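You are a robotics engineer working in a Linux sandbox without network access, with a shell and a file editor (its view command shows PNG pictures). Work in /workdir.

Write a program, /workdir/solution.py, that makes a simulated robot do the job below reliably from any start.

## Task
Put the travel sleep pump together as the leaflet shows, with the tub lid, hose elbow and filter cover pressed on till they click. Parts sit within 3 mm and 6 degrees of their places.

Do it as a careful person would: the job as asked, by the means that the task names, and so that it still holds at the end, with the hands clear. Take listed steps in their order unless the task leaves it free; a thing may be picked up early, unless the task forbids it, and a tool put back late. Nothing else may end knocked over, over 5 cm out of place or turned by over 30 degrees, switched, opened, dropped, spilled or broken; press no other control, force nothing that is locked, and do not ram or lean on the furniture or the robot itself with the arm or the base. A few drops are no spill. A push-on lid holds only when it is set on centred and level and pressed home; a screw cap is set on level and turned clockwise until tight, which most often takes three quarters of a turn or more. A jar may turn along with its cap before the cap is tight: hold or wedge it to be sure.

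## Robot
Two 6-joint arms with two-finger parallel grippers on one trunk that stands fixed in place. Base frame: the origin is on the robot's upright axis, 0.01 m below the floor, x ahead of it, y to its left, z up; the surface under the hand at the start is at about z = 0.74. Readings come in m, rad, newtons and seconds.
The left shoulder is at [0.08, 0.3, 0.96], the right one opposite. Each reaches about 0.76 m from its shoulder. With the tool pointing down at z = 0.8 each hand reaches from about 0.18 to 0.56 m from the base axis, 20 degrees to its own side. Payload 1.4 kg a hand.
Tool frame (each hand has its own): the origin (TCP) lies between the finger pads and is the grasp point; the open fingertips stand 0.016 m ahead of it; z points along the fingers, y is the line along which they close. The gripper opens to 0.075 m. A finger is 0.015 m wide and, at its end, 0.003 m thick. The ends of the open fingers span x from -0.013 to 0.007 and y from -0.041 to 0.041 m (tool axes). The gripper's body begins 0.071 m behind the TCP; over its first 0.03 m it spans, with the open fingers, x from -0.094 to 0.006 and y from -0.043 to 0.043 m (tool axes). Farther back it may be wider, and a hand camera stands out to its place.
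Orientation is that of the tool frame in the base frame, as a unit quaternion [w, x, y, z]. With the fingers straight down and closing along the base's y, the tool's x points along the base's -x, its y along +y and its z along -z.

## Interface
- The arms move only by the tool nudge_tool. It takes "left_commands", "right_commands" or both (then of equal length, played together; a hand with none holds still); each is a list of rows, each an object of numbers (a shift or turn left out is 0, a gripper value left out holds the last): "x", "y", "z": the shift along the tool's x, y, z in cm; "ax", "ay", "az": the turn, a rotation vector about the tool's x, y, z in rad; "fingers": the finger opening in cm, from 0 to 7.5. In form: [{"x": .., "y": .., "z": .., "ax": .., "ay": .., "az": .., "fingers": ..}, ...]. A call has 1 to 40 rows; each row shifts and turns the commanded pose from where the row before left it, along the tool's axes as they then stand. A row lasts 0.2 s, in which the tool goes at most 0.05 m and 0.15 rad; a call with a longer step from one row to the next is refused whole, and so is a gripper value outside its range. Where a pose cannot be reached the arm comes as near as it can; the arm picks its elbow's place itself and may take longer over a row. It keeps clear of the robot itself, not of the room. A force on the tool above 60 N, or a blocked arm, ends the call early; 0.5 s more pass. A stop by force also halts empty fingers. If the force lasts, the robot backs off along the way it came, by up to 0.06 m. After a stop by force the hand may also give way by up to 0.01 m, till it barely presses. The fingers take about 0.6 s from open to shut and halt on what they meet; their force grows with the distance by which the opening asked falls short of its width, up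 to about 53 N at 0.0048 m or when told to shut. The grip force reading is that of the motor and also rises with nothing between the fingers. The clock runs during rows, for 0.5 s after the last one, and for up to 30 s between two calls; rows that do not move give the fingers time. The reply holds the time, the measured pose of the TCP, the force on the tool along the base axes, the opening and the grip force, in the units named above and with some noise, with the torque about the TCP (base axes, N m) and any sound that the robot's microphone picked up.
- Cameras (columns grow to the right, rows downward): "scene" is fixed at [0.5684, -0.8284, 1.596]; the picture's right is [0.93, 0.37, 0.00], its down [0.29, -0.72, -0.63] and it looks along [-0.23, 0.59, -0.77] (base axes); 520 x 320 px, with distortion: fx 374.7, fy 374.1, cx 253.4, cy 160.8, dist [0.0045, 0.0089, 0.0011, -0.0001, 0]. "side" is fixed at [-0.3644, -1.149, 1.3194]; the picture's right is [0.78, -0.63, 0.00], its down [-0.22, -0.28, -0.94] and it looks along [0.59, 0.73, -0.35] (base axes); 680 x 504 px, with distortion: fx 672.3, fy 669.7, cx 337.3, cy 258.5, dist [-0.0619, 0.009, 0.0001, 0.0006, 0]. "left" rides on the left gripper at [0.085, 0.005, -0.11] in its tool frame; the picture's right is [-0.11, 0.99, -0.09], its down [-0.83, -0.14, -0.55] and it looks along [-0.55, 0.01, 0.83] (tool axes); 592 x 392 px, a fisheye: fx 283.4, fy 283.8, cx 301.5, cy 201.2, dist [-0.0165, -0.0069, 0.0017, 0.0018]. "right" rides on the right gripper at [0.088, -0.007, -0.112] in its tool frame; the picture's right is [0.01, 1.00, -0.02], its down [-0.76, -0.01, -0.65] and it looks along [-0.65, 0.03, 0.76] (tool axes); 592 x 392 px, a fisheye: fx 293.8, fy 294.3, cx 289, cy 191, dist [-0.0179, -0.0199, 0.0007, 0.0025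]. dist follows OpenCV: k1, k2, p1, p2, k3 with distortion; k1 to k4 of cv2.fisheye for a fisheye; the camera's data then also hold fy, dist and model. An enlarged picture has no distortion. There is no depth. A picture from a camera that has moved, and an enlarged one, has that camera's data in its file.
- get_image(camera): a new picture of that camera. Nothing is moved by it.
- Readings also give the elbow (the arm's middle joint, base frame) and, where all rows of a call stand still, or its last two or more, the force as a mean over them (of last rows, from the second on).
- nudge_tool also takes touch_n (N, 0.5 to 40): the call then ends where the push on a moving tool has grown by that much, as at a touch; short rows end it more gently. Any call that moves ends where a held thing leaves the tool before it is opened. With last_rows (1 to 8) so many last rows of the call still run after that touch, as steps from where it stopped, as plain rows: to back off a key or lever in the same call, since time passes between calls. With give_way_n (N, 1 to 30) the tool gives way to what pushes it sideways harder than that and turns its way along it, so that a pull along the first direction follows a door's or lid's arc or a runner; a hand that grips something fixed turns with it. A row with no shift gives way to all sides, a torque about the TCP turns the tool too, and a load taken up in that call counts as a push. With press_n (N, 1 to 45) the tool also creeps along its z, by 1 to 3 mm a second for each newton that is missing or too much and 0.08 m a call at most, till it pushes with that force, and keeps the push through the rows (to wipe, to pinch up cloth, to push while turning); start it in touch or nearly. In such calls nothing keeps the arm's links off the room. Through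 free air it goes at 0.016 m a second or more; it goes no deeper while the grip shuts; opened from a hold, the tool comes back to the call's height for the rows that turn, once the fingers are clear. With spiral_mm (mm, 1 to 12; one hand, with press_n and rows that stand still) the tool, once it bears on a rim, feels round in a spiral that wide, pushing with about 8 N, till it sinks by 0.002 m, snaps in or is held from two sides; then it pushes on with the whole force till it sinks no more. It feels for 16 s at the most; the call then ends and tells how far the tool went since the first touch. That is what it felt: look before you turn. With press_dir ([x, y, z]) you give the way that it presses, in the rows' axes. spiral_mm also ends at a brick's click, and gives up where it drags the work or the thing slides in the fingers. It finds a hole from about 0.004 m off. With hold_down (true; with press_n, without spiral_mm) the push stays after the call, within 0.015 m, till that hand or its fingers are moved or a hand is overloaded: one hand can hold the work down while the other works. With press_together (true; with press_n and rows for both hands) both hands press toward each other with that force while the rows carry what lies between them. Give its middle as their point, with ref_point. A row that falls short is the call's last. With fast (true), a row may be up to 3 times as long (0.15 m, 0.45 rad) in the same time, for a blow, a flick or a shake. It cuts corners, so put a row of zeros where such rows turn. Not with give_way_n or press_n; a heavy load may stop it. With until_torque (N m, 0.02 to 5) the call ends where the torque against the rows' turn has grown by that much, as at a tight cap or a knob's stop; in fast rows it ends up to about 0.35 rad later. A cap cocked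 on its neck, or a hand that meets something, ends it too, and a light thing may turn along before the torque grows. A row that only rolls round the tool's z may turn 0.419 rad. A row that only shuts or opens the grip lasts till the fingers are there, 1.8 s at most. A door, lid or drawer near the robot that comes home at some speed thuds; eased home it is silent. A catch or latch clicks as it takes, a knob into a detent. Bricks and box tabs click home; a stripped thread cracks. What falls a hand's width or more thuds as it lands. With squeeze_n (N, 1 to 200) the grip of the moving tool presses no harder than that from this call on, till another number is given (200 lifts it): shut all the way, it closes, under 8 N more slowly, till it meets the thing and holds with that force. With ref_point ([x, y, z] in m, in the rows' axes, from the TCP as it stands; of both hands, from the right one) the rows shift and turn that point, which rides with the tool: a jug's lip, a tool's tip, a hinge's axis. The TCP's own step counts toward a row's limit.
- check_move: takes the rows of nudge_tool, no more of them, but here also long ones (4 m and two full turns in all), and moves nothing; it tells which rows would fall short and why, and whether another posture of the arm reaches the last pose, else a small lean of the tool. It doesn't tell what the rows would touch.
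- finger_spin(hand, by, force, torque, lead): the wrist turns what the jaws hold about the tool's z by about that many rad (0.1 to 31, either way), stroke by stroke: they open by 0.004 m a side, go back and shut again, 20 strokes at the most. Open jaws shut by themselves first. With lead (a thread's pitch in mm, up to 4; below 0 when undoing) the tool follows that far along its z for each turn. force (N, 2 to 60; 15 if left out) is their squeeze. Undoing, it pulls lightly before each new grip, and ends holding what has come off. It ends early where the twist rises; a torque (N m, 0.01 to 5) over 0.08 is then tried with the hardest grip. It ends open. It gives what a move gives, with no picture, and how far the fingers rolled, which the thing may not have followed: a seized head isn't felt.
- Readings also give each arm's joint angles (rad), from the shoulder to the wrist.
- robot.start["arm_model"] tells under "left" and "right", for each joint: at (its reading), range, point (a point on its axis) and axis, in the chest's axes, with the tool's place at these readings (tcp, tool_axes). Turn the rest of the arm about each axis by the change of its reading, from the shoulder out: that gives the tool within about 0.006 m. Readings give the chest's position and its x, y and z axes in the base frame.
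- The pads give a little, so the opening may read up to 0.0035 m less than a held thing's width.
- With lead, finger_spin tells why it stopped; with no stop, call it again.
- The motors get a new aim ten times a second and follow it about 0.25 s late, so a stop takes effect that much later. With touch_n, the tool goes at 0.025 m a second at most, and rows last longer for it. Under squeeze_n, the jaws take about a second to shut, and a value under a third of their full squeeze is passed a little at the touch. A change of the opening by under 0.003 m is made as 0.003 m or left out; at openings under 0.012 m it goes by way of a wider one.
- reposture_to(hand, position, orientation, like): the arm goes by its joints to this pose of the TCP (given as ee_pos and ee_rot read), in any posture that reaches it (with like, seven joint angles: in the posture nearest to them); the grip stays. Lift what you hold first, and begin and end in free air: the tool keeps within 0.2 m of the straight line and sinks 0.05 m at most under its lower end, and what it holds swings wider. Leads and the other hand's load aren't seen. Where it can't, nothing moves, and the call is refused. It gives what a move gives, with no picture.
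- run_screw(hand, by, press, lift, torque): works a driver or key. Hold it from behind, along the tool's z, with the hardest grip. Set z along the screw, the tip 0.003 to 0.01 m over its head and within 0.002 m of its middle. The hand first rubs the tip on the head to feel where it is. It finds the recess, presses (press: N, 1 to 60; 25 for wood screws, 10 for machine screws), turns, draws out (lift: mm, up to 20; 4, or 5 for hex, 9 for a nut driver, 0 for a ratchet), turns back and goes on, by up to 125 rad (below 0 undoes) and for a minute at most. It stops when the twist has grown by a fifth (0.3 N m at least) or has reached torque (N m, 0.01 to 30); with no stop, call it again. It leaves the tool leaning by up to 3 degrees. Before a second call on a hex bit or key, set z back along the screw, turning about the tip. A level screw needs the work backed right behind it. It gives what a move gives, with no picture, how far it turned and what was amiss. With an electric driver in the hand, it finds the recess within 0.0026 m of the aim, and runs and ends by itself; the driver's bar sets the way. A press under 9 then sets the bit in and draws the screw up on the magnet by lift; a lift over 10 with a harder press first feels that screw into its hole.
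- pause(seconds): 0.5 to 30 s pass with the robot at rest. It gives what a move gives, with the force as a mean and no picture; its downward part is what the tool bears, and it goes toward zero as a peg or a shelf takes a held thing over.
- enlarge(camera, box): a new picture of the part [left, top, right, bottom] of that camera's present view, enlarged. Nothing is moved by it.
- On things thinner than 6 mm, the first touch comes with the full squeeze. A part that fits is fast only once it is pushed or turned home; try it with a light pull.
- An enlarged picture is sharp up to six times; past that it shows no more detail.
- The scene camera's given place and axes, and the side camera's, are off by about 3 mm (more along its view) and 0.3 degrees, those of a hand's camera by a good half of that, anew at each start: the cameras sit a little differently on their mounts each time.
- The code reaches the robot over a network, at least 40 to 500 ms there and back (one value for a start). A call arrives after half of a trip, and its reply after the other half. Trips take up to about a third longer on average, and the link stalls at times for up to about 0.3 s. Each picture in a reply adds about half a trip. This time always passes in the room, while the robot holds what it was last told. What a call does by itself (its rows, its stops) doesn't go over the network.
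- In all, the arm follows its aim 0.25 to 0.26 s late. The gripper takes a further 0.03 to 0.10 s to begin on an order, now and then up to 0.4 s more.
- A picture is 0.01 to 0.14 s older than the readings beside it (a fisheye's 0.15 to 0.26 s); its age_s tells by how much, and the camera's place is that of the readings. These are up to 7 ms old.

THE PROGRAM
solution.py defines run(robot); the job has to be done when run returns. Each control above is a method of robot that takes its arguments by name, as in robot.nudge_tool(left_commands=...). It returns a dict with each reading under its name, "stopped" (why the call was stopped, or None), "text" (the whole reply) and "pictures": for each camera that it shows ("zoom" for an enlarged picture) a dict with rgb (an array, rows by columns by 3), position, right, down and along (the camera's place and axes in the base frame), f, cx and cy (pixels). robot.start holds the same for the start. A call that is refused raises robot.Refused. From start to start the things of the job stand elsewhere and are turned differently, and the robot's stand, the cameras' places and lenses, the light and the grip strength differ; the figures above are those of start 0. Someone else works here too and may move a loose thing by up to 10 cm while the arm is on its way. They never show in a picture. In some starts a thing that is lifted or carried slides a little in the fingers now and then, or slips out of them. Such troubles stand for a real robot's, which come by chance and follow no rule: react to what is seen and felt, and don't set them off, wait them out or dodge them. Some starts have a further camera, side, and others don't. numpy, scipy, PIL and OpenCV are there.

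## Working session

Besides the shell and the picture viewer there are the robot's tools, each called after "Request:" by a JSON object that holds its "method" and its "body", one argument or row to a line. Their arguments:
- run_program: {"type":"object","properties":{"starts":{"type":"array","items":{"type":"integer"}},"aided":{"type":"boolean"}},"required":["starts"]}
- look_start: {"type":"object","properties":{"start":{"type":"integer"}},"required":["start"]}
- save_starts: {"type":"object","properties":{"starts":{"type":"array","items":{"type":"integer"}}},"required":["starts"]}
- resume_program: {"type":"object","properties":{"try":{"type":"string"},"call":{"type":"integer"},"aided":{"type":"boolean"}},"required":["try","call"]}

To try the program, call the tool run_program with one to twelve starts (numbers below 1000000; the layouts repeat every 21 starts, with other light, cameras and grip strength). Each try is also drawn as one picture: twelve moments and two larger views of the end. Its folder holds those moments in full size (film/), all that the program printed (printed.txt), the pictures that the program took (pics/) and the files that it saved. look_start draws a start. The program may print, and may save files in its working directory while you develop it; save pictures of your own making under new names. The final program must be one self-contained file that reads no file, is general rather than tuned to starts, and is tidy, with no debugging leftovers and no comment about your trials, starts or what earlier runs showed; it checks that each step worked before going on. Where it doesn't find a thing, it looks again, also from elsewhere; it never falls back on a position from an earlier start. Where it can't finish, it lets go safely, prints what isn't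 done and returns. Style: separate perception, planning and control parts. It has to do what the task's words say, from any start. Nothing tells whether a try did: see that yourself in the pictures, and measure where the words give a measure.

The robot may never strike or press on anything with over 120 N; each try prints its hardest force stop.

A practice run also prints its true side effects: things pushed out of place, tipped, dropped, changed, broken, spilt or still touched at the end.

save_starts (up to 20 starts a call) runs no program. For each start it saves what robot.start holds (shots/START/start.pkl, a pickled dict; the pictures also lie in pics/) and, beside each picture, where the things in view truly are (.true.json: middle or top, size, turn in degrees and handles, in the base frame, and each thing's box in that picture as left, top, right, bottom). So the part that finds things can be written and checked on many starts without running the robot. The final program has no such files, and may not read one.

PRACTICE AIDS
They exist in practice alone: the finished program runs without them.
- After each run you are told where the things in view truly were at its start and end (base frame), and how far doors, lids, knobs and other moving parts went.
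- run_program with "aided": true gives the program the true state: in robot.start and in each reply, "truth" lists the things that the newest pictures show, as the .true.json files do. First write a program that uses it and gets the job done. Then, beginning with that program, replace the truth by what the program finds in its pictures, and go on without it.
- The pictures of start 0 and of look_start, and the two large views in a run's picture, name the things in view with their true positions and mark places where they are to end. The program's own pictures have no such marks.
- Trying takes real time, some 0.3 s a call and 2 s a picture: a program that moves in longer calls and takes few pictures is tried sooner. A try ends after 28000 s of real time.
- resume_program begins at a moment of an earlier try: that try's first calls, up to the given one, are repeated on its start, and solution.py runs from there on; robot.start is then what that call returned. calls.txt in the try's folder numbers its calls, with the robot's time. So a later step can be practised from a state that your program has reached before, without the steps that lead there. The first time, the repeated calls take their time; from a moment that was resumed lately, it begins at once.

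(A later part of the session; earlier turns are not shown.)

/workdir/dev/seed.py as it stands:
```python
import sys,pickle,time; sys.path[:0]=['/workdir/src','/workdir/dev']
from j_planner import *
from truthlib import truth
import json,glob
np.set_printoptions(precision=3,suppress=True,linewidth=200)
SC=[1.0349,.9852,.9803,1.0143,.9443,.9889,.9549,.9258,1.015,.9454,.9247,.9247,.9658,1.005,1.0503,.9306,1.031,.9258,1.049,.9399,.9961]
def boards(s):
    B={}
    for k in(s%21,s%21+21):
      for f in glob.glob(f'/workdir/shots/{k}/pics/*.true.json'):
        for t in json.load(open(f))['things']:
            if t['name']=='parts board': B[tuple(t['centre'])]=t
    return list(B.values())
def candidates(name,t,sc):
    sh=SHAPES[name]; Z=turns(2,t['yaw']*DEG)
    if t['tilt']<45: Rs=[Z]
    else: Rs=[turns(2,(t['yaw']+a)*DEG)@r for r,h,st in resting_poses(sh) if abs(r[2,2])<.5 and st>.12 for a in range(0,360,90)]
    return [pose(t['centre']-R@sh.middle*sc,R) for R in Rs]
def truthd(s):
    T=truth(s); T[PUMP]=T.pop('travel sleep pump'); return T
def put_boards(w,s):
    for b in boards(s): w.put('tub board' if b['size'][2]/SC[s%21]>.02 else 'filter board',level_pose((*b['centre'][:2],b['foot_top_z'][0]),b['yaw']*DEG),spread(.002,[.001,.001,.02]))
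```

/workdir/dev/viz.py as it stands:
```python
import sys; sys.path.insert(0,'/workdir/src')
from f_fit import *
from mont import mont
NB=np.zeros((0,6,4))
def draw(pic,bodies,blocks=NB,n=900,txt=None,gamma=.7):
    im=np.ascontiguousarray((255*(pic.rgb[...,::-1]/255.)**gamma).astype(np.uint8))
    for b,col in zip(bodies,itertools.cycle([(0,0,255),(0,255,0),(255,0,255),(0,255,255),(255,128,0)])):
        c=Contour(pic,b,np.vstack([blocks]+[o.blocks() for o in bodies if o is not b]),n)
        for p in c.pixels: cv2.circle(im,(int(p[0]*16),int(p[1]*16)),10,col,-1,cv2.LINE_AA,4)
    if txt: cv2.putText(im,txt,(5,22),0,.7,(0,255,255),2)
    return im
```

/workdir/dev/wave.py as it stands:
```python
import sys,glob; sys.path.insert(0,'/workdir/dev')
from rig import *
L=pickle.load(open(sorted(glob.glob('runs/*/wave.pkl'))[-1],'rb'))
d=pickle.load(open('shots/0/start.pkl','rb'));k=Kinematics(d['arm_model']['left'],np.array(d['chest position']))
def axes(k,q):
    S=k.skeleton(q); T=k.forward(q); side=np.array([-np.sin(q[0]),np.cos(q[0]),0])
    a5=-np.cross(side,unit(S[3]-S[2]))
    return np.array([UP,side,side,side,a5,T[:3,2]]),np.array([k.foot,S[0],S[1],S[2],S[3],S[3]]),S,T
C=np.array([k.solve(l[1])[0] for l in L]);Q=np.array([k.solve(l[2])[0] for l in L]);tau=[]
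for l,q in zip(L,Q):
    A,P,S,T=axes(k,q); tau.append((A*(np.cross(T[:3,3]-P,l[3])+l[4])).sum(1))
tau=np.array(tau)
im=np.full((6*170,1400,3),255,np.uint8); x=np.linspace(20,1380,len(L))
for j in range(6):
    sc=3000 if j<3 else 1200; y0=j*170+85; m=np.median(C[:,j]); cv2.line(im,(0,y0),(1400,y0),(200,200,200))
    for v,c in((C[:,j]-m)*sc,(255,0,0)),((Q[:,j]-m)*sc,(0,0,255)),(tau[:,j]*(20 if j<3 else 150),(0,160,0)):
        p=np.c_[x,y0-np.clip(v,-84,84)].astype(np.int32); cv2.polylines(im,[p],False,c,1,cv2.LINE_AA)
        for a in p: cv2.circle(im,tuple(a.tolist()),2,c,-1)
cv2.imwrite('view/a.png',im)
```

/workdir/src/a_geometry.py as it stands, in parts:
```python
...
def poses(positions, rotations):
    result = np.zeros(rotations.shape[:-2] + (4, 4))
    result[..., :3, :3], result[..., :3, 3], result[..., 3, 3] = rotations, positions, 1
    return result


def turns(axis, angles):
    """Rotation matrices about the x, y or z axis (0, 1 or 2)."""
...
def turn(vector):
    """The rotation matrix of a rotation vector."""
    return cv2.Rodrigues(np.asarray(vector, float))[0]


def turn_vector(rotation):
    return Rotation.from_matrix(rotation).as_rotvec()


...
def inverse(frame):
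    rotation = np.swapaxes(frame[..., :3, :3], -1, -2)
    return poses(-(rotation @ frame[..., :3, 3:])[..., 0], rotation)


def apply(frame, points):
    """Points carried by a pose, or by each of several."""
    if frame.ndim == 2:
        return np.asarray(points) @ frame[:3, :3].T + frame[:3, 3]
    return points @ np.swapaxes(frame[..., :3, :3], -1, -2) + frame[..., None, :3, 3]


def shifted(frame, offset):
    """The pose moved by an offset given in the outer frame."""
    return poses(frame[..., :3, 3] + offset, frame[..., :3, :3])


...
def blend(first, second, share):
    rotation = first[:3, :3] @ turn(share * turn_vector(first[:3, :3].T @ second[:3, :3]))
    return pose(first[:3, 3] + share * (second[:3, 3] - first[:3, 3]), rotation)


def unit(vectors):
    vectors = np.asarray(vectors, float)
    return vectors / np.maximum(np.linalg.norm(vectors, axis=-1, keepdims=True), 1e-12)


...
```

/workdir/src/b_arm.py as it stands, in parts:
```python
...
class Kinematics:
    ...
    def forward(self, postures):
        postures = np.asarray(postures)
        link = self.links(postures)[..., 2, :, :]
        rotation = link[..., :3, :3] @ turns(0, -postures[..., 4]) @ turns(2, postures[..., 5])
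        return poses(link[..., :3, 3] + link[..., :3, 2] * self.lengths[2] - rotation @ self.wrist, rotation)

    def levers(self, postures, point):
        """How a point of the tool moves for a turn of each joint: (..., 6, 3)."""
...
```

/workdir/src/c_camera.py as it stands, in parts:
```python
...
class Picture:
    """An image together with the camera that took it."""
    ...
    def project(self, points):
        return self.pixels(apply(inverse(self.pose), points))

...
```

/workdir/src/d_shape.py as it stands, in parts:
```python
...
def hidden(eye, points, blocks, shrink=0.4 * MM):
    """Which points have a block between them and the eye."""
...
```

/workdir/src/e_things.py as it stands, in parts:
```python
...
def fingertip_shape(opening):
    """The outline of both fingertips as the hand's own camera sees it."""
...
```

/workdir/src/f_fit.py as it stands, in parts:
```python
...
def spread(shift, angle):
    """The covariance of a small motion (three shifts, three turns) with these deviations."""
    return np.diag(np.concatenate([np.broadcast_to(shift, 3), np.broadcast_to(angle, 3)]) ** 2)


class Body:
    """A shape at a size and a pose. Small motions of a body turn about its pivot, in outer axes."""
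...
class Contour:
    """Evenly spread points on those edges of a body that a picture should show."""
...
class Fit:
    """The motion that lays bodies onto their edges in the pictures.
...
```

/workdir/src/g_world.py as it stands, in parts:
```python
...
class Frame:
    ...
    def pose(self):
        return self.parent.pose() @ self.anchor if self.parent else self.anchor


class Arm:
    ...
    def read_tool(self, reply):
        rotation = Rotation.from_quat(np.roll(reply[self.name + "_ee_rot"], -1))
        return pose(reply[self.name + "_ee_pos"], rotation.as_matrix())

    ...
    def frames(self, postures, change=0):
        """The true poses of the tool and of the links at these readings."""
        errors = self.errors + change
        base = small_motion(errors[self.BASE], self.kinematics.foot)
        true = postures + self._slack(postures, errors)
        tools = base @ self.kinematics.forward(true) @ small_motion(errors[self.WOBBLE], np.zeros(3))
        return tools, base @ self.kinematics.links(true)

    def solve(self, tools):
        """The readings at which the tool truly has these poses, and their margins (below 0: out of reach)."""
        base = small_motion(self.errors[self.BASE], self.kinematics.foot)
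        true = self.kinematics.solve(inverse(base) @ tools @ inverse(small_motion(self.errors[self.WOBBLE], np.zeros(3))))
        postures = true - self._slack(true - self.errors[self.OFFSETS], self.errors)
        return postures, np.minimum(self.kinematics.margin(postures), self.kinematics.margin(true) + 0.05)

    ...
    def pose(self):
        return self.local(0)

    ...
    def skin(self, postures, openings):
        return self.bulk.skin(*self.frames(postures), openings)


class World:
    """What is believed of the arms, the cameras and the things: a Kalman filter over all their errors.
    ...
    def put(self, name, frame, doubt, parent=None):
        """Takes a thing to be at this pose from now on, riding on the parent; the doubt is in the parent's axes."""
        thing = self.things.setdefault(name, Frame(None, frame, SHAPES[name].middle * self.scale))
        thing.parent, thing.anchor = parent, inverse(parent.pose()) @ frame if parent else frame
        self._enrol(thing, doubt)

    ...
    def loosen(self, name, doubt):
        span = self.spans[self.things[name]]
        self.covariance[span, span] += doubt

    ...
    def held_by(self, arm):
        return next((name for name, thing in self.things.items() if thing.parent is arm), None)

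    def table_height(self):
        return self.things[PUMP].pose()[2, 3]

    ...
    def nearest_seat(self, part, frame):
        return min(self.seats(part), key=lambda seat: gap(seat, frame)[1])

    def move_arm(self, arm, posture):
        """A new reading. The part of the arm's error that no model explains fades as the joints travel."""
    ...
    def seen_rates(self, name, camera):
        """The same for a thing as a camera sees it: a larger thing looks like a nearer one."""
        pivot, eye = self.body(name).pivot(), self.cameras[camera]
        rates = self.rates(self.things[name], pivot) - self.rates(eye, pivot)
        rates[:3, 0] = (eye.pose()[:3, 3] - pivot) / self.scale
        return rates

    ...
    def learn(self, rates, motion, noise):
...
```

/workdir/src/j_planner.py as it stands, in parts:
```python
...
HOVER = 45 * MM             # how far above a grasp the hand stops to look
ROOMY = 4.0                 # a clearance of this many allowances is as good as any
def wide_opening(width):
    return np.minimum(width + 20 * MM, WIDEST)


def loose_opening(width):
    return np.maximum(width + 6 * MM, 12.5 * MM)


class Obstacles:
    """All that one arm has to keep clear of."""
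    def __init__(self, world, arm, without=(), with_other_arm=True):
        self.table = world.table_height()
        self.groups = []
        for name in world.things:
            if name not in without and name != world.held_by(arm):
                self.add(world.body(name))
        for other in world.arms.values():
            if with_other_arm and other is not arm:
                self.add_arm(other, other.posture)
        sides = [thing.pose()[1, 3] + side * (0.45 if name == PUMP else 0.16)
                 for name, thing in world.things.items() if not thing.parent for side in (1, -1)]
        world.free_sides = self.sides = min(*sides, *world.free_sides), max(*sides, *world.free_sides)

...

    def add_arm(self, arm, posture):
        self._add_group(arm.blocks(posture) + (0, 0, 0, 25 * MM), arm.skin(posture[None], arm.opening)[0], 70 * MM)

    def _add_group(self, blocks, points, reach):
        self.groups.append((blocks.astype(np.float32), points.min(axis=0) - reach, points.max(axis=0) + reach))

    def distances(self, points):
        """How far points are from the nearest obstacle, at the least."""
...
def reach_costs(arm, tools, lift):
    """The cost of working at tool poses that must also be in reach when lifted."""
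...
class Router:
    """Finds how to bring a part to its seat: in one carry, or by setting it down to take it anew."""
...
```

```bash
cd /workdir && cat > src/h_eyes.py <<'E'
from g_world import *  # build: drop

NO_BLOCKS = np.zeros((0, 6, 4))
LEAST_SUPPORT = 0.5     # the share of a thing's contour that has to lie on edges for it to count as seen
LEAST_SHOWN = 0.2


class Eyes:
    """Takes pictures and lets the world learn from what they show."""

    def __init__(self, robot, world):
        self.robot, self.world = robot, world
        self.lenses = {camera: Picture(data) for camera, data in robot.start["pictures"].items()}

    def take(self, camera, box=None):
        if box is None:
            picture = Picture(self.robot.get_image(camera=camera)["pictures"][camera])
        else:
            picture = Picture(self.robot.enlarge(camera=camera, box=[float(side) for side in box])["pictures"]["zoom"])
        if camera in HANDS:
            arm = self.world.arms[camera]
            self.world.move_arm(arm, arm.kinematics.solve(picture.pose @ inverse(arm.mount)))
        picture.camera = camera
        picture.readings = [(arm, arm.posture, arm.opening) for arm in self.world.arms.values()]
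        return picture

    def lens(self, camera):
        self.lenses[camera].pose = self.world.cameras[camera].pose()
        return self.lenses[camera]

    def close_up(self, camera, points, border):
        """An enlarged picture of these points with a border around them."""
        lens = self.lens(camera)
        pixels = np.clip(lens.project(points), 0, lens.size)
        low, high = pixels.min(axis=0), pixels.max(axis=0)
        border = border * lens.focal[0] / np.linalg.norm(points.mean(axis=0) - lens.pose[:3, 3])
        half = np.minimum(np.maximum((high - low) / 2 + border, lens.size / 12), (190, lens.size[1] / 2))
        middle = np.clip((low + high) / 2, half, lens.size - half)
        return self.take(camera, [*(middle - half), *(middle + half)])

    def blocks(self, without=None):
        """The bulk of all that may hide a thing."""
        return np.vstack([arm.blocks() for arm in self.world.arms.values()]
                         + [self.world.body(name).blocks() for name in self.world.things if name != without])

    def share_in_view(self, camera, name):
        return len(Contour(self.lens(camera), self.world.body(name), self.blocks(name), 100).points) / 100

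    def _learn(self, fit, doubt, rates, eye, radius):
        """Hands a fit to the filter, unless it is too weak or too far from what was expected."""
        if fit.shown < LEAST_SHOWN or fit.support < LEAST_SUPPORT:
            return False
        information = fit.information + np.linalg.inv(spread(0.1, 1))
        motion = np.linalg.solve(information, (fit.information + np.linalg.inv(doubt)) @ fit.vector)
        sight = fit.pivot - eye
        noise = (np.linalg.inv(information) + np.outer(sight, sight) * (0.15 * MM / radius) ** 2
                 + spread(0.15 * MM + 0.0003 * np.linalg.norm(sight), 0.25 * MM / radius))
        if motion @ np.linalg.solve(self.world.doubt(rates) + noise, motion) > 40:
            return False
        self.world.learn(rates, motion, noise)
        return True

    def measure(self, picture, name):
        """Fits a thing to a picture; tells whether it was seen where it should be."""
        picture.pose = self.world.cameras[picture.camera].pose()
        body, rates = self.world.body(name), self.world.seen_rates(name, picture.camera)
        doubt = 2 * self.world.doubt(rates) + spread(0.7 * MM, 0.5 * DEG)
        fit = Fit([(picture, body, self.blocks(name))], doubt)
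        return self._learn(fit, doubt, rates, picture.pose[:3, 3], body.shape.radius)

    def look_at(self, name, cameras):
        """Measures a thing with those of the cameras that face it. Tells whether any saw it; None if none could."""
        seen = []
        for camera in cameras:
            if camera in self.lenses and self.share_in_view(camera, name) > LEAST_SHOWN:
                body = self.world.body(name)
                picture = self.close_up(camera, apply(body.pose, body.shape.points * body.scale), 20 * MM)
                seen.append(self.measure(picture, name))
        return any(seen) if seen else None

    def find_own_fingers(self, hand):
        """Measures how the hand's camera truly sits, by where it sees the fingertips."""
        arm, camera = self.world.arms[hand], self.world.cameras[hand]
        shape = fingertip_shape(arm.opening)
        picture = self.close_up(hand, apply(arm.pose(), shape.points), 8 * MM)
        picture.pose = camera.pose()
        pivot = arm.pose()[:3, 3]
        rates = self.world.rates(arm, pivot) - self.world.rates(camera, pivot)
        doubt = 2 * self.world.doubt(rates)
        fit = Fit([(picture, Body(shape, 1.0, arm.pose()), NO_BLOCKS)], doubt, pivot)
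        return self._learn(fit, doubt, rates, picture.pose[:3, 3], shape.radius)
E
echo "from h_eyes import *  # build: drop" > src/i_survey.py
cat > src/k_paths.py <<'E'
from j_planner import *  # build: drop


def raised(arm, posture, rise):
    """A posture with the tool that much higher, and drawn in if it has to be."""
    tool = arm.frames(posture)[0]
    inward = unit((arm.kinematics.foot - tool[:3, 3]) * (1, 1, 0))
    for height, draw in itertools.product((rise, rise / 2), (0, 0.015, 0.03, 0.06, -0.03, -0.06)):
        lifted, margin = arm.solve(shifted(tool, height * UP + draw * inward))
        if margin > 0.02:
            return lifted
    return posture


def fill_in(postures, step):
    """Postures along straight lines in joint space, with no joint turning more than a step between them."""
    return np.vstack([np.linspace(first, second, 2 + int(np.abs((second - first) * (1, 1, 1, 0.6, 0.6, 0.4)).max() / step))
                      for first, second in zip(postures, postures[1:])])


def path_clearance(world, arm, obstacles, waypoints):
    """The least clearance along a path; more room is asked for the farther it is from its ends."""
    postures = fill_in(waypoints, 0.03)
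    tools = arm.frames(postures)[0]
    from_ends = np.minimum(*(np.abs(postures - end).max(axis=1) for end in postures[[0, -1]]))
    extra = np.clip(0.06 * (from_ends - 0.05), 0, 15 * MM)
    clearance = obstacles.clearance(arm, postures, arm.opening, extra=extra)
    held = world.held_by(arm)
    if held:
        points = apply(tools @ world.things[held].anchor, SHAPES[held].points * world.scale)
        clearance = np.minimum(clearance, obstacles.distances(points).min(axis=1) / (3 * MM + extra))
    return clearance[from_ends > 0.02].min(initial=ROOMY)


def plan_path(world, arm, goal, random):
    """Waypoints from the arm's posture to the goal, or None if no way is free."""
    obstacles = Obstacles(world, arm)
    start = arm.posture
    heights = [arm.frames(end)[0][2, 3] - world.table_height() for end in (start, goal)]

    def candidates():
        if np.abs(goal - start).max() < 0.4 or min(heights) > 0.15:
            yield [start, goal]
        for detours, level in itertools.product((0, 12), (0.13, 0.18, 0.24)):
            first, last = (raised(arm, end, max(level - height, 15 * MM)) for end, height in zip((start, goal), heights))
            if not detours:
                yield [start, first, last, goal]
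            for _ in range(detours):
                middle = (first + last) / 2 + random.normal((0, -0.3, 0.1, 0, 0, 0), 0.25)
                if arm.kinematics.margin(middle) > 0.02:
                    yield [start, first, middle, last, goal]

    best = 0.5, None
    for waypoints in candidates():
        best = max(best, (path_clearance(world, arm, obstacles, waypoints), waypoints), key=lambda entry: entry[0])
        if best[0] >= 1:
            break
    return best[1]


def plan_viewpoint(world, arm, points, distance, random, busy=(), unlike=()):
    """A posture from which the arm's camera sees the points, from about that distance.

    It stays clear of the other arm in each of the `busy` postures, and in the last of them it looks past
    that arm. `unlike` holds lines of sight from which the new one should differ."""
    count, centre = 6000, points.mean(axis=0)
    rotations = (turns(2, random.uniform(0, 2 * math.pi, count)) @ turns(1, random.uniform(0, 1.2, count))
                 @ turns(2, random.uniform(0, 2 * math.pi, count)) @ FINGERS_DOWN)
    ranges = distance * np.exp(random.uniform(-0.3, 0.8, count))
    sights = unit(random.uniform((-0.6, -0.6, 1), (0.6, -0.25, 1), (count, 3)))
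    tools = poses(centre - (rotations @ apply(arm.mount, sights * ranges[:, None])[..., None])[..., 0], rotations)
    postures, margins = arm.solve(tools)
    eyes = (tools @ arm.mount)[:, :3, 3]
    costs = np.abs(np.log(ranges / distance)) + 0.12 * np.abs(postures - arm.posture).sum(axis=1)
    for sight in unlike:
        costs += 1.5 * (unit(centre - eyes) @ unit(sight)) ** 2
    safe = (margins > 0.08) & (tools[:, 2, 3] > world.table_height() + 0.13) & (tools[:, 0, 3] < 0.55)
    order = np.flatnonzero(safe)[np.argsort(costs[safe])]
    other = next(other for other in world.arms.values() if other is not arm)
    obstacles = Obstacles(world, arm)
    for posture in busy:
        obstacles.add_arm(other, posture, 45 * MM)
    screens = other.blocks(busy[-1] if len(busy) else None)
    for batch in np.array_split(order, len(order) // 60 + 1):
        batch = batch[obstacles.clearance(arm, postures[batch], WIDEST, extra=15 * MM) >= 1]
        if len(batch):
            return postures[min(batch, key=lambda index: costs[index] + 2 * hidden(eyes[index], points, screens).mean())]
    return None


def tool_on_spot(rotations, spot):
    """Tool poses whose lowest fingertip corner lies on the spot."""
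    corners = rotations @ TIP_CORNERS.T
    second = np.clip(0.5 + (corners[..., 2:, 0] - corners[..., 2:, 1]) / (2 * MM), 0, 1)
    return poses(spot - corners[..., 0] * (1 - second) - corners[..., 1] * second, rotations)


def plan_push(world, name, spot, opening, random):
    """The arm and the turn of its tool for pushing down on a spot of a thing, or None."""
    count, options = 3000, []
    rotations = turns(2, random.uniform(0, 2 * math.pi, count)) @ turns(1, random.uniform(-1.1, 0.5, count)) @ FINGERS_DOWN
    tools = tool_on_spot(rotations, spot)
    for arm in world.arms.values():
        postures = arm.solve(tools)[0]
        wrist_levers = np.linalg.norm(arm.kinematics.levers(postures, TIP_CORNERS[1])[:, 3:, 2], axis=1)
        costs = reach_costs(arm, tools, 25 * MM) + wrist_levers / 0.1
        best = np.argsort(costs)[:150]
        clearance = np.minimum(Obstacles(world, arm, [name], False).clearance(arm, postures[best], opening), 3 * Obstacles(
            world, arm, [], False).clearance(arm, arm.solve(shifted(tools[best], 2 * MM * UP))[0], opening) - 1)
        costs = costs[best] + np.where(clearance >= 1, 1 / np.maximum(clearance, 1), np.inf)
        options.append((costs.min(), arm, rotations[best[costs.argmin()]]))
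    cost, arm, rotation = min(options, key=lambda option: option[0])
    return (arm, rotation) if np.isfinite(cost) else None
E
python - <<'E'
p='/workdir/src/j_planner.py'; s=open(p).read()
s=s.replace("self.add_arm(other, other.posture)","self.add_arm(other, other.posture, 15 * MM)")
s=s.replace('''    def add_arm(self, arm, posture):
        self._add_group(arm.blocks(posture) + (0, 0, 0, 25 * MM), arm.skin(posture[None], arm.opening)[0], 70 * MM)''','''    def add_arm(self, arm, posture, berth):
        self._add_group(arm.blocks(posture) + (0, 0, 0, berth), arm.skin(posture[None], WIDEST)[0], berth + 45 * MM)''')
open(p,'w').write(s)
E
cat > src/l_driver.py <<'E'
from k_paths import *  # build: drop

# ======================================================================================
# Control: moving the arms, handling one part, and the job as a whole.
# ======================================================================================

STIFFNESS = np.array([350, 400, 330, 28, 28, 28])   # of the joints, N m / rad


class Mishap(Exception):
    """A step did not work; the job looks again and tries anew."""


class Driver:
    """Turns postures and true tool poses into rows, and keeps the world's readings up to date."""

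    def __init__(self, robot, world, random):
        self.robot, self.world, self.random = robot, world, random
        self.aims = {arm: arm.read_tool(robot.start) for arm in world.arms.values()}
        self.trims = {arm: np.zeros(6) for arm in world.arms.values()}
        self.reply = robot.start
        self.clicks = 0

    def _send(self, arm, rows, **options):
        self.reply = self.robot.nudge_tool(**{arm.name + "_commands": rows}, **options)
        self.clicks += "click" in self.reply["text"]
        for each in self.world.arms.values():
            self.world.move_arm(each, each.kinematics.solve(each.read_tool(self.reply)))
            each.opening = self.reply[each.name + "_opening"]
        if self.reply["stopped"]:
            self.aims[arm] = arm.read_tool(self.reply)
            raise Mishap(self.reply["stopped"])

    def force(self, arm):
        return np.array(self.reply[arm.name + "_wrist_force"])

    def follow(self, arm, postures, pace=1.0):
        """Goes from the present aim through the postures, easing off at both ends."""
        kinematics = arm.kinematics
        dense = fill_in([kinematics.solve(self.aims[arm]), *postures], 0.01)
        tools = kinematics.forward(dense)
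        steps = inverse(tools[:-1]) @ tools[1:]
        efforts = np.maximum(np.linalg.norm(steps[:, :3, 3], axis=1) / 0.03,
                             np.linalg.norm(turn_vector(steps[:, :3, :3]), axis=1) / 0.13) / pace
        progress = np.append(0, np.cumsum(efforts + 1e-9))
        count = math.ceil(progress[-1]) + (3 if progress[-1] > 1.5 else 0)
        speeds = np.minimum(np.minimum(np.arange(count), np.arange(count)[::-1]) + 1, 4)
        marks = np.cumsum(speeds) / speeds.sum() * progress[-1]
        rows = []
        for tool in kinematics.forward(np.column_stack([np.interp(marks, progress, joint) for joint in dense.T])):
            step = inverse(self.aims[arm]) @ tool
            numbers = [*step[:3, 3] * 100, *turn_vector(step[:3, :3])]
            rows.append(dict(zip(("x", "y", "z", "ax", "ay", "az"), map(float, numbers))))
            self.aims[arm] = tool
        rows.append({})
        for first in range(0, len(rows), 40):
            self._send(arm, rows[first:first + 40])

    def set_fingers(self, arm, opening, squeeze=None):
        options = {"squeeze_n": squeeze} if squeeze else {}
        self._send(arm, [{"fingers": float(min(opening, WIDEST) * 100)}, {}, {}], **options)

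    @staticmethod
    def posture_for(arm, tool):
        posture, margin = arm.solve(tool)
        if margin < -0.06 or np.any(posture != np.clip(posture, *arm.kinematics.limits.T)):
            raise Mishap("a pose is out of the %s arm's reach" % arm.name)
        return posture

    def travel(self, arm, posture):
        waypoints = plan_path(self.world, arm, posture, self.random)
        if waypoints is None:
            raise Mishap("no way is free for the %s arm" % arm.name)
        self.trims[arm] = np.zeros(6)
        self.follow(arm, waypoints[1:], 0.8 if self.world.held_by(arm) else 1.0)

    def move(self, arm, tool, pace=0.25):
        """A short straight move of the tool."""
        start = arm.pose()
        shares = np.linspace(0, 1, 2 + int(gap(start, tool)[0] / (15 * MM)))[1:]
        self.follow(arm, [self.posture_for(arm, blend(start, tool, share)) + self.trims[arm] for share in shares], pace)

    def settle(self, arm, tool, tolerance=0.7 * MM, tries=8):
        """Moves through free air till the readings show the tool at the pose."""
        for attempt in range(tries):
            if attempt >= 2:
                self.trims[arm] += 0.4 * np.clip(self.posture_for(arm, tool) - arm.posture, -0.02, 0.02)
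            # The arm corrects itself only in calls that move, hence the slight rise and fall.
            self.move(arm, shifted(tool, 0.15 * MM * (-1) ** attempt * UP))
            miss = (arm.pose()[:3, 3] - tool[:3, 3]) * (1, 1, 0.6)
            if np.linalg.norm(miss) < tolerance and gap(arm.pose(), tool)[1] < tolerance / (55 * MM):
                return

    def rise(self, arm, height):
        """Goes straight up, or as nearly so as the arm's reach allows."""
        self.follow(arm, [raised(arm, arm.posture, share * height) for share in (0.25, 0.5, 1)], 0.35)

    def push_down(self, arm, tool, force):
        """Bends the soft joints against what the fingertips rest on, so that they push straight down with that force."""
        posture = self.posture_for(arm, tool)
        bends = arm.kinematics.levers(posture, TIP_CORNERS[1]) @ (-force * UP) / STIFFNESS
        self.follow(arm, [np.clip(posture + self.trims[arm] + bends, *arm.kinematics.limits.T)], 0.15)
E
cat > src/m_handling.py <<'E'
from l_driver import *  # build: drop

NUDGED = spread([5 * MM, 5 * MM, 1.5 * MM], [1.5 * DEG, 1.5 * DEG, 5 * DEG])     # what may befall a loose thing
PUMP_NUDGED = spread([2 * MM, 2 * MM, 0], [0, 0, 1 * DEG])
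SLIPPED = spread([2.5 * MM, 0.5 * MM, 2.5 * MM], [1.5 * DEG, 4 * DEG, 1.5 * DEG])  # and a held one, in tool axes
LET_GO = spread([1.5 * MM, 1.5 * MM, 3 * MM], 2.5 * DEG)


class Handler:
    """Takes, carries, seats and presses single parts."""

    def __init__(self, world, eyes, driver, random):
        self.world, self.eyes, self.driver, self.random = world, eyes, driver, random

    def other(self, arm):
        return next(other for other in self.world.arms.values() if other is not arm)

    def cameras(self, arm):
        return arm.name, self.other(arm).name, "scene"

    def confirm(self, name, doubt, cameras):
        """Makes sure that a thing still is where it was, give or take the doubt."""
        self.world.loosen(name, doubt)
        if self.eyes.look_at(name, cameras) is False:
            raise Mishap("the %s is not where it was" % name)

    def stand_by(self, arm, tools, body):
        """Gets the other arm out of the way of these tool poses, to where it can watch the body."""
        postures = [self.driver.posture_for(arm, tool) for tool in tools]
        above = [raised(arm, posture, 0.1) for posture in postures]
        busy = [*fill_in([arm.posture, *above], 0.4), *postures]
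        sight = body.pivot() - (tools[-1] @ arm.mount)[:3, 3]
        viewpoint = plan_viewpoint(self.world, self.other(arm), apply(body.pose, body.shape.points * body.scale),
                                   0.3, self.random, busy, [sight])
        if viewpoint is not None:
            self.driver.travel(self.other(arm), viewpoint)

    def pick(self, part, leg):
        arm, world, driver = leg.arm, self.world, self.driver

        def grasp(height):
            return shifted(world.body(part.name).pose @ leg.grasp, height * UP)

        self.stand_by(arm, [grasp(0), leg.end.body.pose @ leg.grasp], leg.end.body)
        driver.set_fingers(arm, WIDEST)
        driver.travel(arm, driver.posture_for(arm, grasp(HOVER)))
        for height in (HOVER / 2, 0):
            self.confirm(part.name, NUDGED if height else NUDGED / 9, (arm.name, "scene"))
            distance, angle = gap(world.body(part.name).pose, leg.start.body.pose)
            if distance > 6 * MM or angle > 7 * DEG:
                raise Mishap("the %s lies otherwise than was planned for" % part.name)
            if height:
                driver.set_fingers(arm, wide_opening(leg.width))
            driver.settle(arm, grasp(height + 4 * MM), 1.5 * MM)
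        driver.settle(arm, grasp(0))
        if gap(arm.pose(), grasp(0))[0] > 3 * MM:
            raise Mishap("the fingers did not get to the %s" % part.name)
        driver.set_fingers(arm, 0, part.squeeze)
        if not leg.width - 4 * MM < arm.opening < leg.width + 3 * MM:
            raise Mishap("the fingers closed to %.1f mm on the %s" % (arm.opening / MM, part.name))
        in_hand = inverse(arm.pose()) @ world.body(part.name).pose @ leg.grasp
        in_hand = pose(in_hand[:3, 3] * (1, 0, 1), turn(turn_vector(in_hand[:3, :3]) * (0, 1, 0))) @ inverse(leg.grasp)
        world.put(part.name, arm.pose() @ in_hand, SLIPPED / 9, arm)
        driver.rise(arm, HOVER)
        self.confirm(part.name, SLIPPED, (arm.name, "scene"))

    def place(self, part, leg):
        arm, world, driver = leg.arm, self.world, self.driver
        lead = part.lead * world.scale if leg.end.seat else 3 * MM

        def goal():
            return world.nearest_seat(part, leg.end.body.pose) if leg.end.seat else leg.end.body.pose

        def tool(height):
            return shifted(goal(), height * UP) @ inverse(world.things[part.name].anchor)

        def look(share):
            if leg.end.seat:
                self.confirm(PUMP, PUMP_NUDGED * share, self.cameras(arm))
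            self.confirm(part.name, SLIPPED * share, self.cameras(arm))

        driver.travel(arm, driver.posture_for(arm, tool(lead + 20 * MM)))
        look(1)
        for attempt in range(4):
            driver.settle(arm, tool(lead + 5 * MM), 1.2 * MM)
            look(0.3 if attempt else 0.05)
            driver.settle(arm, tool(lead + 2.5 * MM), 0.6 * MM)
            height = self.lower(part, arm, goal(), tool, leg.short - (0 if leg.end.seat else 6 * MM))
            if not leg.end.seat or height < max(leg.short + 1.5 * MM, lead - 5 * MM) or part.clicks and height < lead:
                break
            driver.move(arm, tool(lead + 5 * MM))
        else:
            raise Mishap("the %s does not go into its guides" % part.name)
        self.let_go(part, arm, leg.width, world.things[PUMP] if leg.end.seat else None)

    def lower(self, part, arm, goal, tool, bottom):
        """Lowers the held part step by step till it is down or bears on something; gives its height over the goal."""
        def height():
            return self.world.body(part.name).pose[2, 3] - goal[2, 3]

        aim = height()
        while height() > bottom + 0.3 * MM and height() - aim < 4 * MM:
            aim = max(aim - 3 * MM, min(bottom - 0.7 * MM, aim - 1 * MM))
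            self.driver.move(arm, tool(aim), 0.08)
        return height()

    def let_go(self, part, arm, width, parent):
        frame = self.world.body(part.name).pose
        self.driver.move(arm, arm.pose())
        self.world.put(part.name, frame, LET_GO, parent)
        self.driver.set_fingers(arm, loose_opening(width))
        self.driver.rise(arm, HOVER)

    def push(self, part, spot, opening, force):
        """Pushes down on a spot of a seated part with the fingertips, till it clicks or the force is reached."""
        world, driver = self.world, self.driver

        def place():
            return apply(world.body(part.name).pose, spot * world.scale)

        plan = plan_push(world, part.name, place(), opening, self.random)
        if plan is None:
            raise Mishap("no hand can push on the %s" % part.name)
        arm, rotation = plan
        self.stand_by(arm, [tool_on_spot(rotation, place())], world.body(part.name))
        driver.set_fingers(arm, 50 * MM)
        driver.travel(arm, driver.posture_for(arm, tool_on_spot(rotation, place() + 25 * MM * UP)))
        self.confirm(PUMP, PUMP_NUDGED, (arm.name,))
        driver.set_fingers(arm, opening, 20)
        driver.settle(arm, tool_on_spot(rotation, place() + 3 * MM * UP), MM)
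        clicks = driver.clicks
        asked = 0
        while driver.clicks == clicks and asked < 1.5 * force and driver.force(arm)[2] < force:
            asked += min(force / 2, 6)
            driver.push_down(arm, tool_on_spot(rotation, place() - asked * 0.08 * MM * UP), asked)
        driver.move(arm, tool_on_spot(rotation, place() + 2 * MM * UP), 0.15)
        driver.rise(arm, 30 * MM)
        return driver.clicks > clicks
E
cat > dev/trace.py <<'E'
"""dev-only tracing: logs fits and calls, saves overlays"""
import sys,os; sys.path[:0]=['/workdir/src','/workdir/dev']
import h_eyes,l_driver
from m_handling import *
from viz import draw
np.set_printoptions(precision=1,suppress=True,linewidth=200)
LOG=open('trace.txt','w',buffering=1); os.makedirs('ov',exist_ok=True); N=[0,0]; LAST={}
def log(*a): print(*a,file=LOG)
def v6(v): return '[%.1f %.1f %.1f|%.1f %.1f %.1f]'%(*(v[:3]*1e3),*(v[3:]/DEG))
def rel(a,b): d=inverse(a)@b; return v6(np.r_[d[:3,3],turn_vector(d[:3,:3])])
_l=Eyes._learn
def _learn(self,fit,*a): LAST['fit']=fit; return _l(self,fit,*a)
Eyes._learn=_learn
_m=Eyes.measure
def measure(self,picture,name,*a,**k):
    cam=self.world.cameras[picture.camera].pose(); bl=self.blocks(name)
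    ok=_m(self,picture,name,*a,**k); f=LAST['fit']; N[0]+=1
    log(f'  fit{N[0]} {picture.camera} {name} sup {f.support:.2f} shown {f.shown:.2f} {v6(f.vector)}', '' if ok else 'REJECT')
    keep=picture.pose; picture.pose=cam
    cv2.imwrite(f'ov/{N[0]}.jpg',draw(picture,[f.body],bl,300,f'{N[0]} {picture.camera} {f.support:.2f}')); picture.pose=keep
    return ok
Eyes.measure=measure
_s=Driver._send
def _send(self,arm,rows,**o):
    try: _s(self,arm,rows,**o)
    finally:
        r=self.reply; t=arm.read_tool(r); w=self.world; held=w.held_by(arm); extra=''
        if held and PUMP in w.things:
            p=next(p for p in PARTS if p.name==held); B=w.body(held).pose; S=w.nearest_seat(p,B)
            if gap(S,B)[0]<.1: extra='seat'+rel(S,B)
        who=[f.f_code.co_name for f in (sys._getframe(i) for i in(1,2,3))]
        snd=[l for l in r['text'].split('\n') if 'sound' in l or 'click' in l or 'thud' in l]
        log(f"t{r['clock']:.0f} {arm.name[0]} {'<'.join(x for x in who if x not in('follow','move'))} n{len(rows)} z{(arm.pose()[2,3]-(w.table_height() if PUMP in w.things else 0))*1e3:.1f} err{(t[:3,3]-self.aims[arm][:3,3])*1e3} {gap(t,self.aims[arm])[1]/DEG:.1f}° F{self.force(arm).round().astype(int)} o{arm.opening*1e3:.1f}",extra,*snd,r['stopped'] or '')
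Driver._send=_send
E
cat > dev/seeded.py <<'E'
from trace import *
from seed import truthd,candidates,put_boards,SC
import traceback
def setup(robot):
    t0={t['name']:t for t in robot.start['truth']}; c=np.array(t0['travel sleep pump']['centre'])
    s=min(range(21),key=lambda s:np.linalg.norm(truthd(s)[PUMP]['centre']-c)); T=truthd(s); T.update(t0)
    rnd=np.random.default_rng(0); w=World(robot.start); e=Eyes(robot,w); d=Driver(robot,w,rnd); H=Handler(w,e,d,rnd)
    for h in HANDS: log('fingers',e.find_own_fingers(h),rel(w.arms[h].mount,w.cameras[h].anchor))
    w.scale=SC[s]; w.covariance[0,0]=.01**2
    w.put(PUMP,candidates(PUMP,T[PUMP],w.scale)[0],spread([.002,.002,.002],[1e-3,1e-3,.02])); put_boards(w,s)
    for p in PARTS: w.put(p.name,candidates(p.name,T[p.name],w.scale)[0],spread(.002,.03+T[p.name]['tilt']%45*DEG))
    e.look_at(PUMP,['scene','side'])
    P=apply(w.body(PUMP).pose,SHAPES[PUMP].points)
    for h in HANDS:
        a=w.arms[h]; un=[]; home=a.posture
        for i in range(3):
            d.travel(a,plan_viewpoint(w,a,P,.3,rnd,unlike=un)); e.look_at(PUMP,[h]); un.append(P.mean(0)-w.cameras[h].pose()[:3,3])
        for n in T:
            if n in w.things and T[n]['tilt']>45 and (T[n]['centre'][1]>0)==(h=='left'):
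                Q=apply(w.body(n).pose,SHAPES[n].points); d.travel(a,plan_viewpoint(w,a,Q,.22,rnd)); pic=e.close_up(h,Q,.025); pic.pose=w.cameras[h].pose()
                fs=[Fit([(pic,Body(SHAPES[n],w.scale,c),e.blocks(n))],spread([.005,.005,.002],[.05,.05,.1])) for c in candidates(n,T[n],w.scale)]
                f=max(fs,key=lambda f:f.support); log(n,[round(f.support,2) for f in fs]); w.put(n,f.body.pose,spread(.003,.05)); e.measure(pic,n)
        d.travel(a,home); log(h,'errors',a.errors*1e3)
    log('scale',w.scale,SC[s])
    return w,e,d,H,rnd
def run(robot,names=None):
    w,e,d,H,rnd=setup(robot)
    def say(*a): print(*a); log('##',*a)
    def state(p,arm):
        w.loosen(p.name,LET_GO); w.loosen(PUMP,PUMP_NUDGED); e.look_at(PUMP,H.cameras(arm)); ok=e.look_at(p.name,H.cameras(arm)); B=w.body(p.name).pose; say('  seat error',p.name,ok,rel(w.nearest_seat(p,B),B))
    for p in PARTS:
        if names and not any(n in p.name for n in names): continue
        for attempt in range(4):
            try:
                legs=Router(w,p,rnd).legs()
                if not legs: say('no route',p.name); break
                l=legs[0]; say(p.name,len(legs),l.arm.name,'w%.1f short %.1f cost %.1f'%(l.width*1e3,l.short*1e3,l.cost),'tcp',l.grasp[:3,3]*1e3,'z',l.grasp[:3,2]*10)
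                H.pick(p,l); H.place(p,l)
                if l.end.seat:
                    state(p,l.arm)
                    if p.clicks: say('click',H.push(p,*p.pushes[0],45)); d.set_fingers(l.arm,.07); state(p,l.arm)
                    break
                H.confirm(p.name,LET_GO,H.cameras(l.arm))
            except Mishap as m:
                say('MISHAP',m)
                if w.held_by(l.arm): H.let_go(p,l.arm,l.width,None); break
                d.set_fingers(l.arm,wide_opening(l.width)); d.rise(l.arm,.04)
E
mv dev/trace.py dev/tracing.py; sed -i 's/^from trace import/from tracing import/' dev/seeded.py; mv dev/wave.py dev/waveplot.py
cat > solution.py <<'E'
import sys; sys.path.insert(0,'/workdir/dev')
from seeded import run
E
```

```text
(no output)
```

Request:
{"method": "run_program", "body": {
  "starts": [2],
  "aided": true
}}

```text
start 2: the program crashed; ended at 0 s after 1 calls; force stops 0; side effects: none; picture: runs/013_start2/film.png
truly, at the start (base frame, m): travel sleep pump middle [0.431, 0.038, 0.781], turned 163.0 degrees; water tub middle [0.418, -0.364, 0.773], turned 92.0 degrees; baffle middle [0.601, -0.248, 0.768], turned -30.0 degrees; tub seal middle [0.48, -0.215, 0.755], turned -81.0 degrees; pleated filter middle [0.449, 0.235, 0.758], turned -123.0 degrees; coarse filter middle [0.615, 0.285, 0.758], turned 160.0 degrees; tub lid middle [0.588, -0.316, 0.77], turned -74.0 degrees; hose elbow middle [0.458, 0.359, 0.756], turned 88.0 degrees; filter cover middle [0.586, 0.362, 0.76], turned 110.0 degrees; parts board middle [0.547, -0.281, 0.746], turned -92.0 degrees; parts board middle [0.537, 0.294, 0.744], turned -85.0 degrees
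truly, at the end (base frame, m): travel sleep pump middle [0.431, 0.038, 0.781], turned 163.0 degrees; water tub middle [0.418, -0.364, 0.773], turned 92.0 degrees; baffle middle [0.601, -0.248, 0.768], turned -30.0 degrees; tub seal middle [0.48, -0.215, 0.755], turned -81.0 degrees; pleated filter middle [0.449, 0.235, 0.758], turned -123.0 degrees; coarse filter middle [0.615, 0.285, 0.758], turned 160.0 degrees; tub lid middle [0.588, -0.316, 0.77], turned -74.0 degrees; hose elbow middle [0.458, 0.359, 0.756], turned 88.0 degrees; filter cover middle [0.586, 0.362, 0.76], turned 110.0 degrees; parts board middle [0.547, -0.281, 0.746], turned -92.0 degrees; parts board middle [0.537, 0.294, 0.744], turned -85.0 degrees
Traceback (most recent call last):
  File "/workdir/dev/seeded.py", line 27, in run
    w,e,d,H,rnd=setup(robot)
                ~~~~~^^^^^^^
  File "/workdir/dev/seeded.py", line 8, in setup
    for h in HANDS: log('fingers',e.find_own_fingers(h),rel(w.arms[h].mount,w.cameras[h].anchor))
                                  ~~~~~~~~~~~~~~~~~~^^^
  File "/workdir/src/h_eyes.py", line 91, in find_own_fingers
    return self._learn(fit, doubt, rates, picture.pose[:3, 3], shape.radius)
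           ~~~~~~~~~~~^^^^^^^^^^^^^^^^^^^^^^^^^^^^^^^^^^^^^^^^^^^^^^^^^^^^^^
  File "/workdir/dev/tracing.py", line 12, in _learn
    def _learn(self,fit,*a): LAST['fit']=fit; return _l(self,fit,*a)
                                                     ~~^^^^^^^^^^^^^
  File "/workdir/src/h_eyes.py", line 56, in _learn
    noise = (np.linalg.inv(information) + np.outer(sight, sight) * (0.15 * MM / radius) ** 2
             ~~~~~~~~~~~~~~~~~~~~~~~~~~~^~~~~~~~~~~~~~~~~~~~~~~~~~~~~~~~~~~~~~~~~~~~~~~~~~~~
ValueError: operands could not be broadcast together with shapes (6,6) (3,3)
```

```bash
cd /workdir && sed -i 's/        sight = fit.pivot - eye$/        sight = np.pad(fit.pivot - eye, (0, 3))/' src/h_eyes.py
```

```text
(no output)
```

Request:
{"method": "run_program", "body": {
  "starts": [2],
  "aided": true
}}

```text
start 2: the program ran to its end; ended at 938 s after 624 calls; force stops 0; side effects: the hand isn't clear of pump cover; picture: runs/014_start2/film.png
truly, at the start (base frame, m): travel sleep pump middle [0.431, 0.038, 0.781], turned 163.0 degrees; water tub middle [0.418, -0.364, 0.773], turned 92.0 degrees; baffle middle [0.601, -0.248, 0.768], turned -30.0 degrees; tub seal middle [0.48, -0.215, 0.755], turned -81.0 degrees; pleated filter middle [0.449, 0.235, 0.758], turned -123.0 degrees; coarse filter middle [0.615, 0.285, 0.758], turned 160.0 degrees; tub lid middle [0.588, -0.316, 0.77], turned -74.0 degrees; hose elbow middle [0.458, 0.359, 0.756], turned 88.0 degrees; filter cover middle [0.586, 0.362, 0.76], turned 110.0 degrees; parts board middle [0.547, -0.281, 0.746], turned -92.0 degrees; parts board middle [0.537, 0.294, 0.744], turned -85.0 degrees
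truly, at the end (base frame, m): travel sleep pump middle [0.431, 0.038, 0.781], turned 163.0 degrees; water tub middle [0.371, 0.06, 0.791], turned 163.0 degrees; baffle middle [0.583, -0.244, 0.745], turned 2.0 degrees; tub seal middle [0.486, -0.214, 0.755], turned -80.0 degrees; pleated filter middle [0.467, 0.001, 0.831], turned 163.0 degrees; coarse filter middle [0.463, -0.011, 0.833], turned -17.0 degrees; tub lid middle [0.607, -0.302, 0.77], turned -63.0 degrees; hose elbow middle [0.372, 0.081, 0.777], turned 177.0 degrees; filter cover middle [0.467, -0.009, 0.844], turned 159.0 degrees; parts board middle [0.537, 0.294, 0.744], turned -85.0 degrees; parts board middle [0.554, -0.28, 0.746], turned -92.0 degrees; leaflet middle [0.799, 0.007, 0.868], turned -90.0 degrees
water tub 1 right w2.9 short 0.0 cost 2.1 tcp [26.937 18.646 47.504] z [-0.    -1.994 -9.799]
MISHAP stopped in row 2 (right hand): the held thing left the tool; the commanded pose is now the measured one
baffle 1 right w3.4 short 22.0 cost 2.4 tcp [-2.643  0.    42.94 ] z [ 3.023  0.    -9.532]
MISHAP no way is free for the right arm
no route tub seal
tub lid 1 right w29.4 short 0.0 cost 3.1 tcp [-3.483  0.    34.429] z [ 3.443  0.    -9.389]
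MISHAP the fingers did not get to the tub lid
tub lid 1 right w29.4 short 0.0 cost 3.2 tcp [-1.193  0.689 33.955] z [-0.252  0.145 -9.996]
MISHAP the fingers did not get to the tub lid
tub lid 1 right w29.4 short 0.0 cost 3.1 tcp [-3.406 -0.913 34.413] z [ 3.153  0.845 -9.452]
MISHAP the fingers closed to 7.2 mm on the tub lid
tub lid 1 right w29.4 short 0.0 cost 3.1 tcp [-3.256 -0.872 34.316] z [ 2.443  0.655 -9.675]
MISHAP the fingers closed to 7.2 mm on the tub lid
hose elbow 2 left w46.5 short 0.0 cost 4.9 tcp [ 6.476 10.043 37.947] z [-6.127  0.    -7.903]
hose elbow 1 left w26.5 short 0.0 cost 1.6 tcp [ 0.121  0.453 33.066] z [ 0.394  1.472 -9.883]
  seat error hose elbow False [-0.7 1.3 -0.5|0.2 0.1 -0.1]
click False
  seat error hose elbow False [-0.7 1.3 -0.5|0.2 0.1 -0.1]
pleated filter 1 left w5.9 short 0.0 cost 2.2 tcp [ 5.471  0.    32.3  ] z [-2.042  0.    -9.789]
  seat error pleated filter True [-1.0 0.3 8.2|0.4 5.5 0.1]
coarse filter 1 left w43.2 short 6.0 cost 4.5 tcp [ 0.     4.139 35.163] z [-0.    -5.869 -8.096]
MISHAP the coarse filter lies otherwise than was planned for
coarse filter 1 left w43.2 short 6.0 cost 4.6 tcp [ 0.     5.23  35.923] z [-0.    -6.428 -7.66 ]
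  seat error coarse filter True [0.5 -0.5 8.6|0.2 -0.4 0.1]
filter cover 1 left w35.3 short 0.0 cost 2.0 tcp [-0.039  0.    23.724] z [-3.928  0.    -9.196]
  seat error filter cover True [-0.4 0.9 1.9|1.7 0.9 0.8]
MISHAP no hand can push on the filter cover
filter cover 1 left w35.4 short 0.0 cost 2.0 tcp [ 3.053  0.    23.875] z [-3.953  0.    -9.186]
  seat error filter cover True [-0.1 0.3 1.6|1.3 0.8 -0.4]
MISHAP no hand can push on the filter cover
filter cover 1 left w35.4 short 0.0 cost 2.0 tcp [ 2.964  0.    23.972] z [-3.02   0.    -9.533]
  seat error filter cover True [-2.0 -1.2 11.3|7.2 -4.1 -0.2]
click False
  seat error filter cover True [-3.1 0.8 11.7|-3.5 -2.4 -3.8]
```

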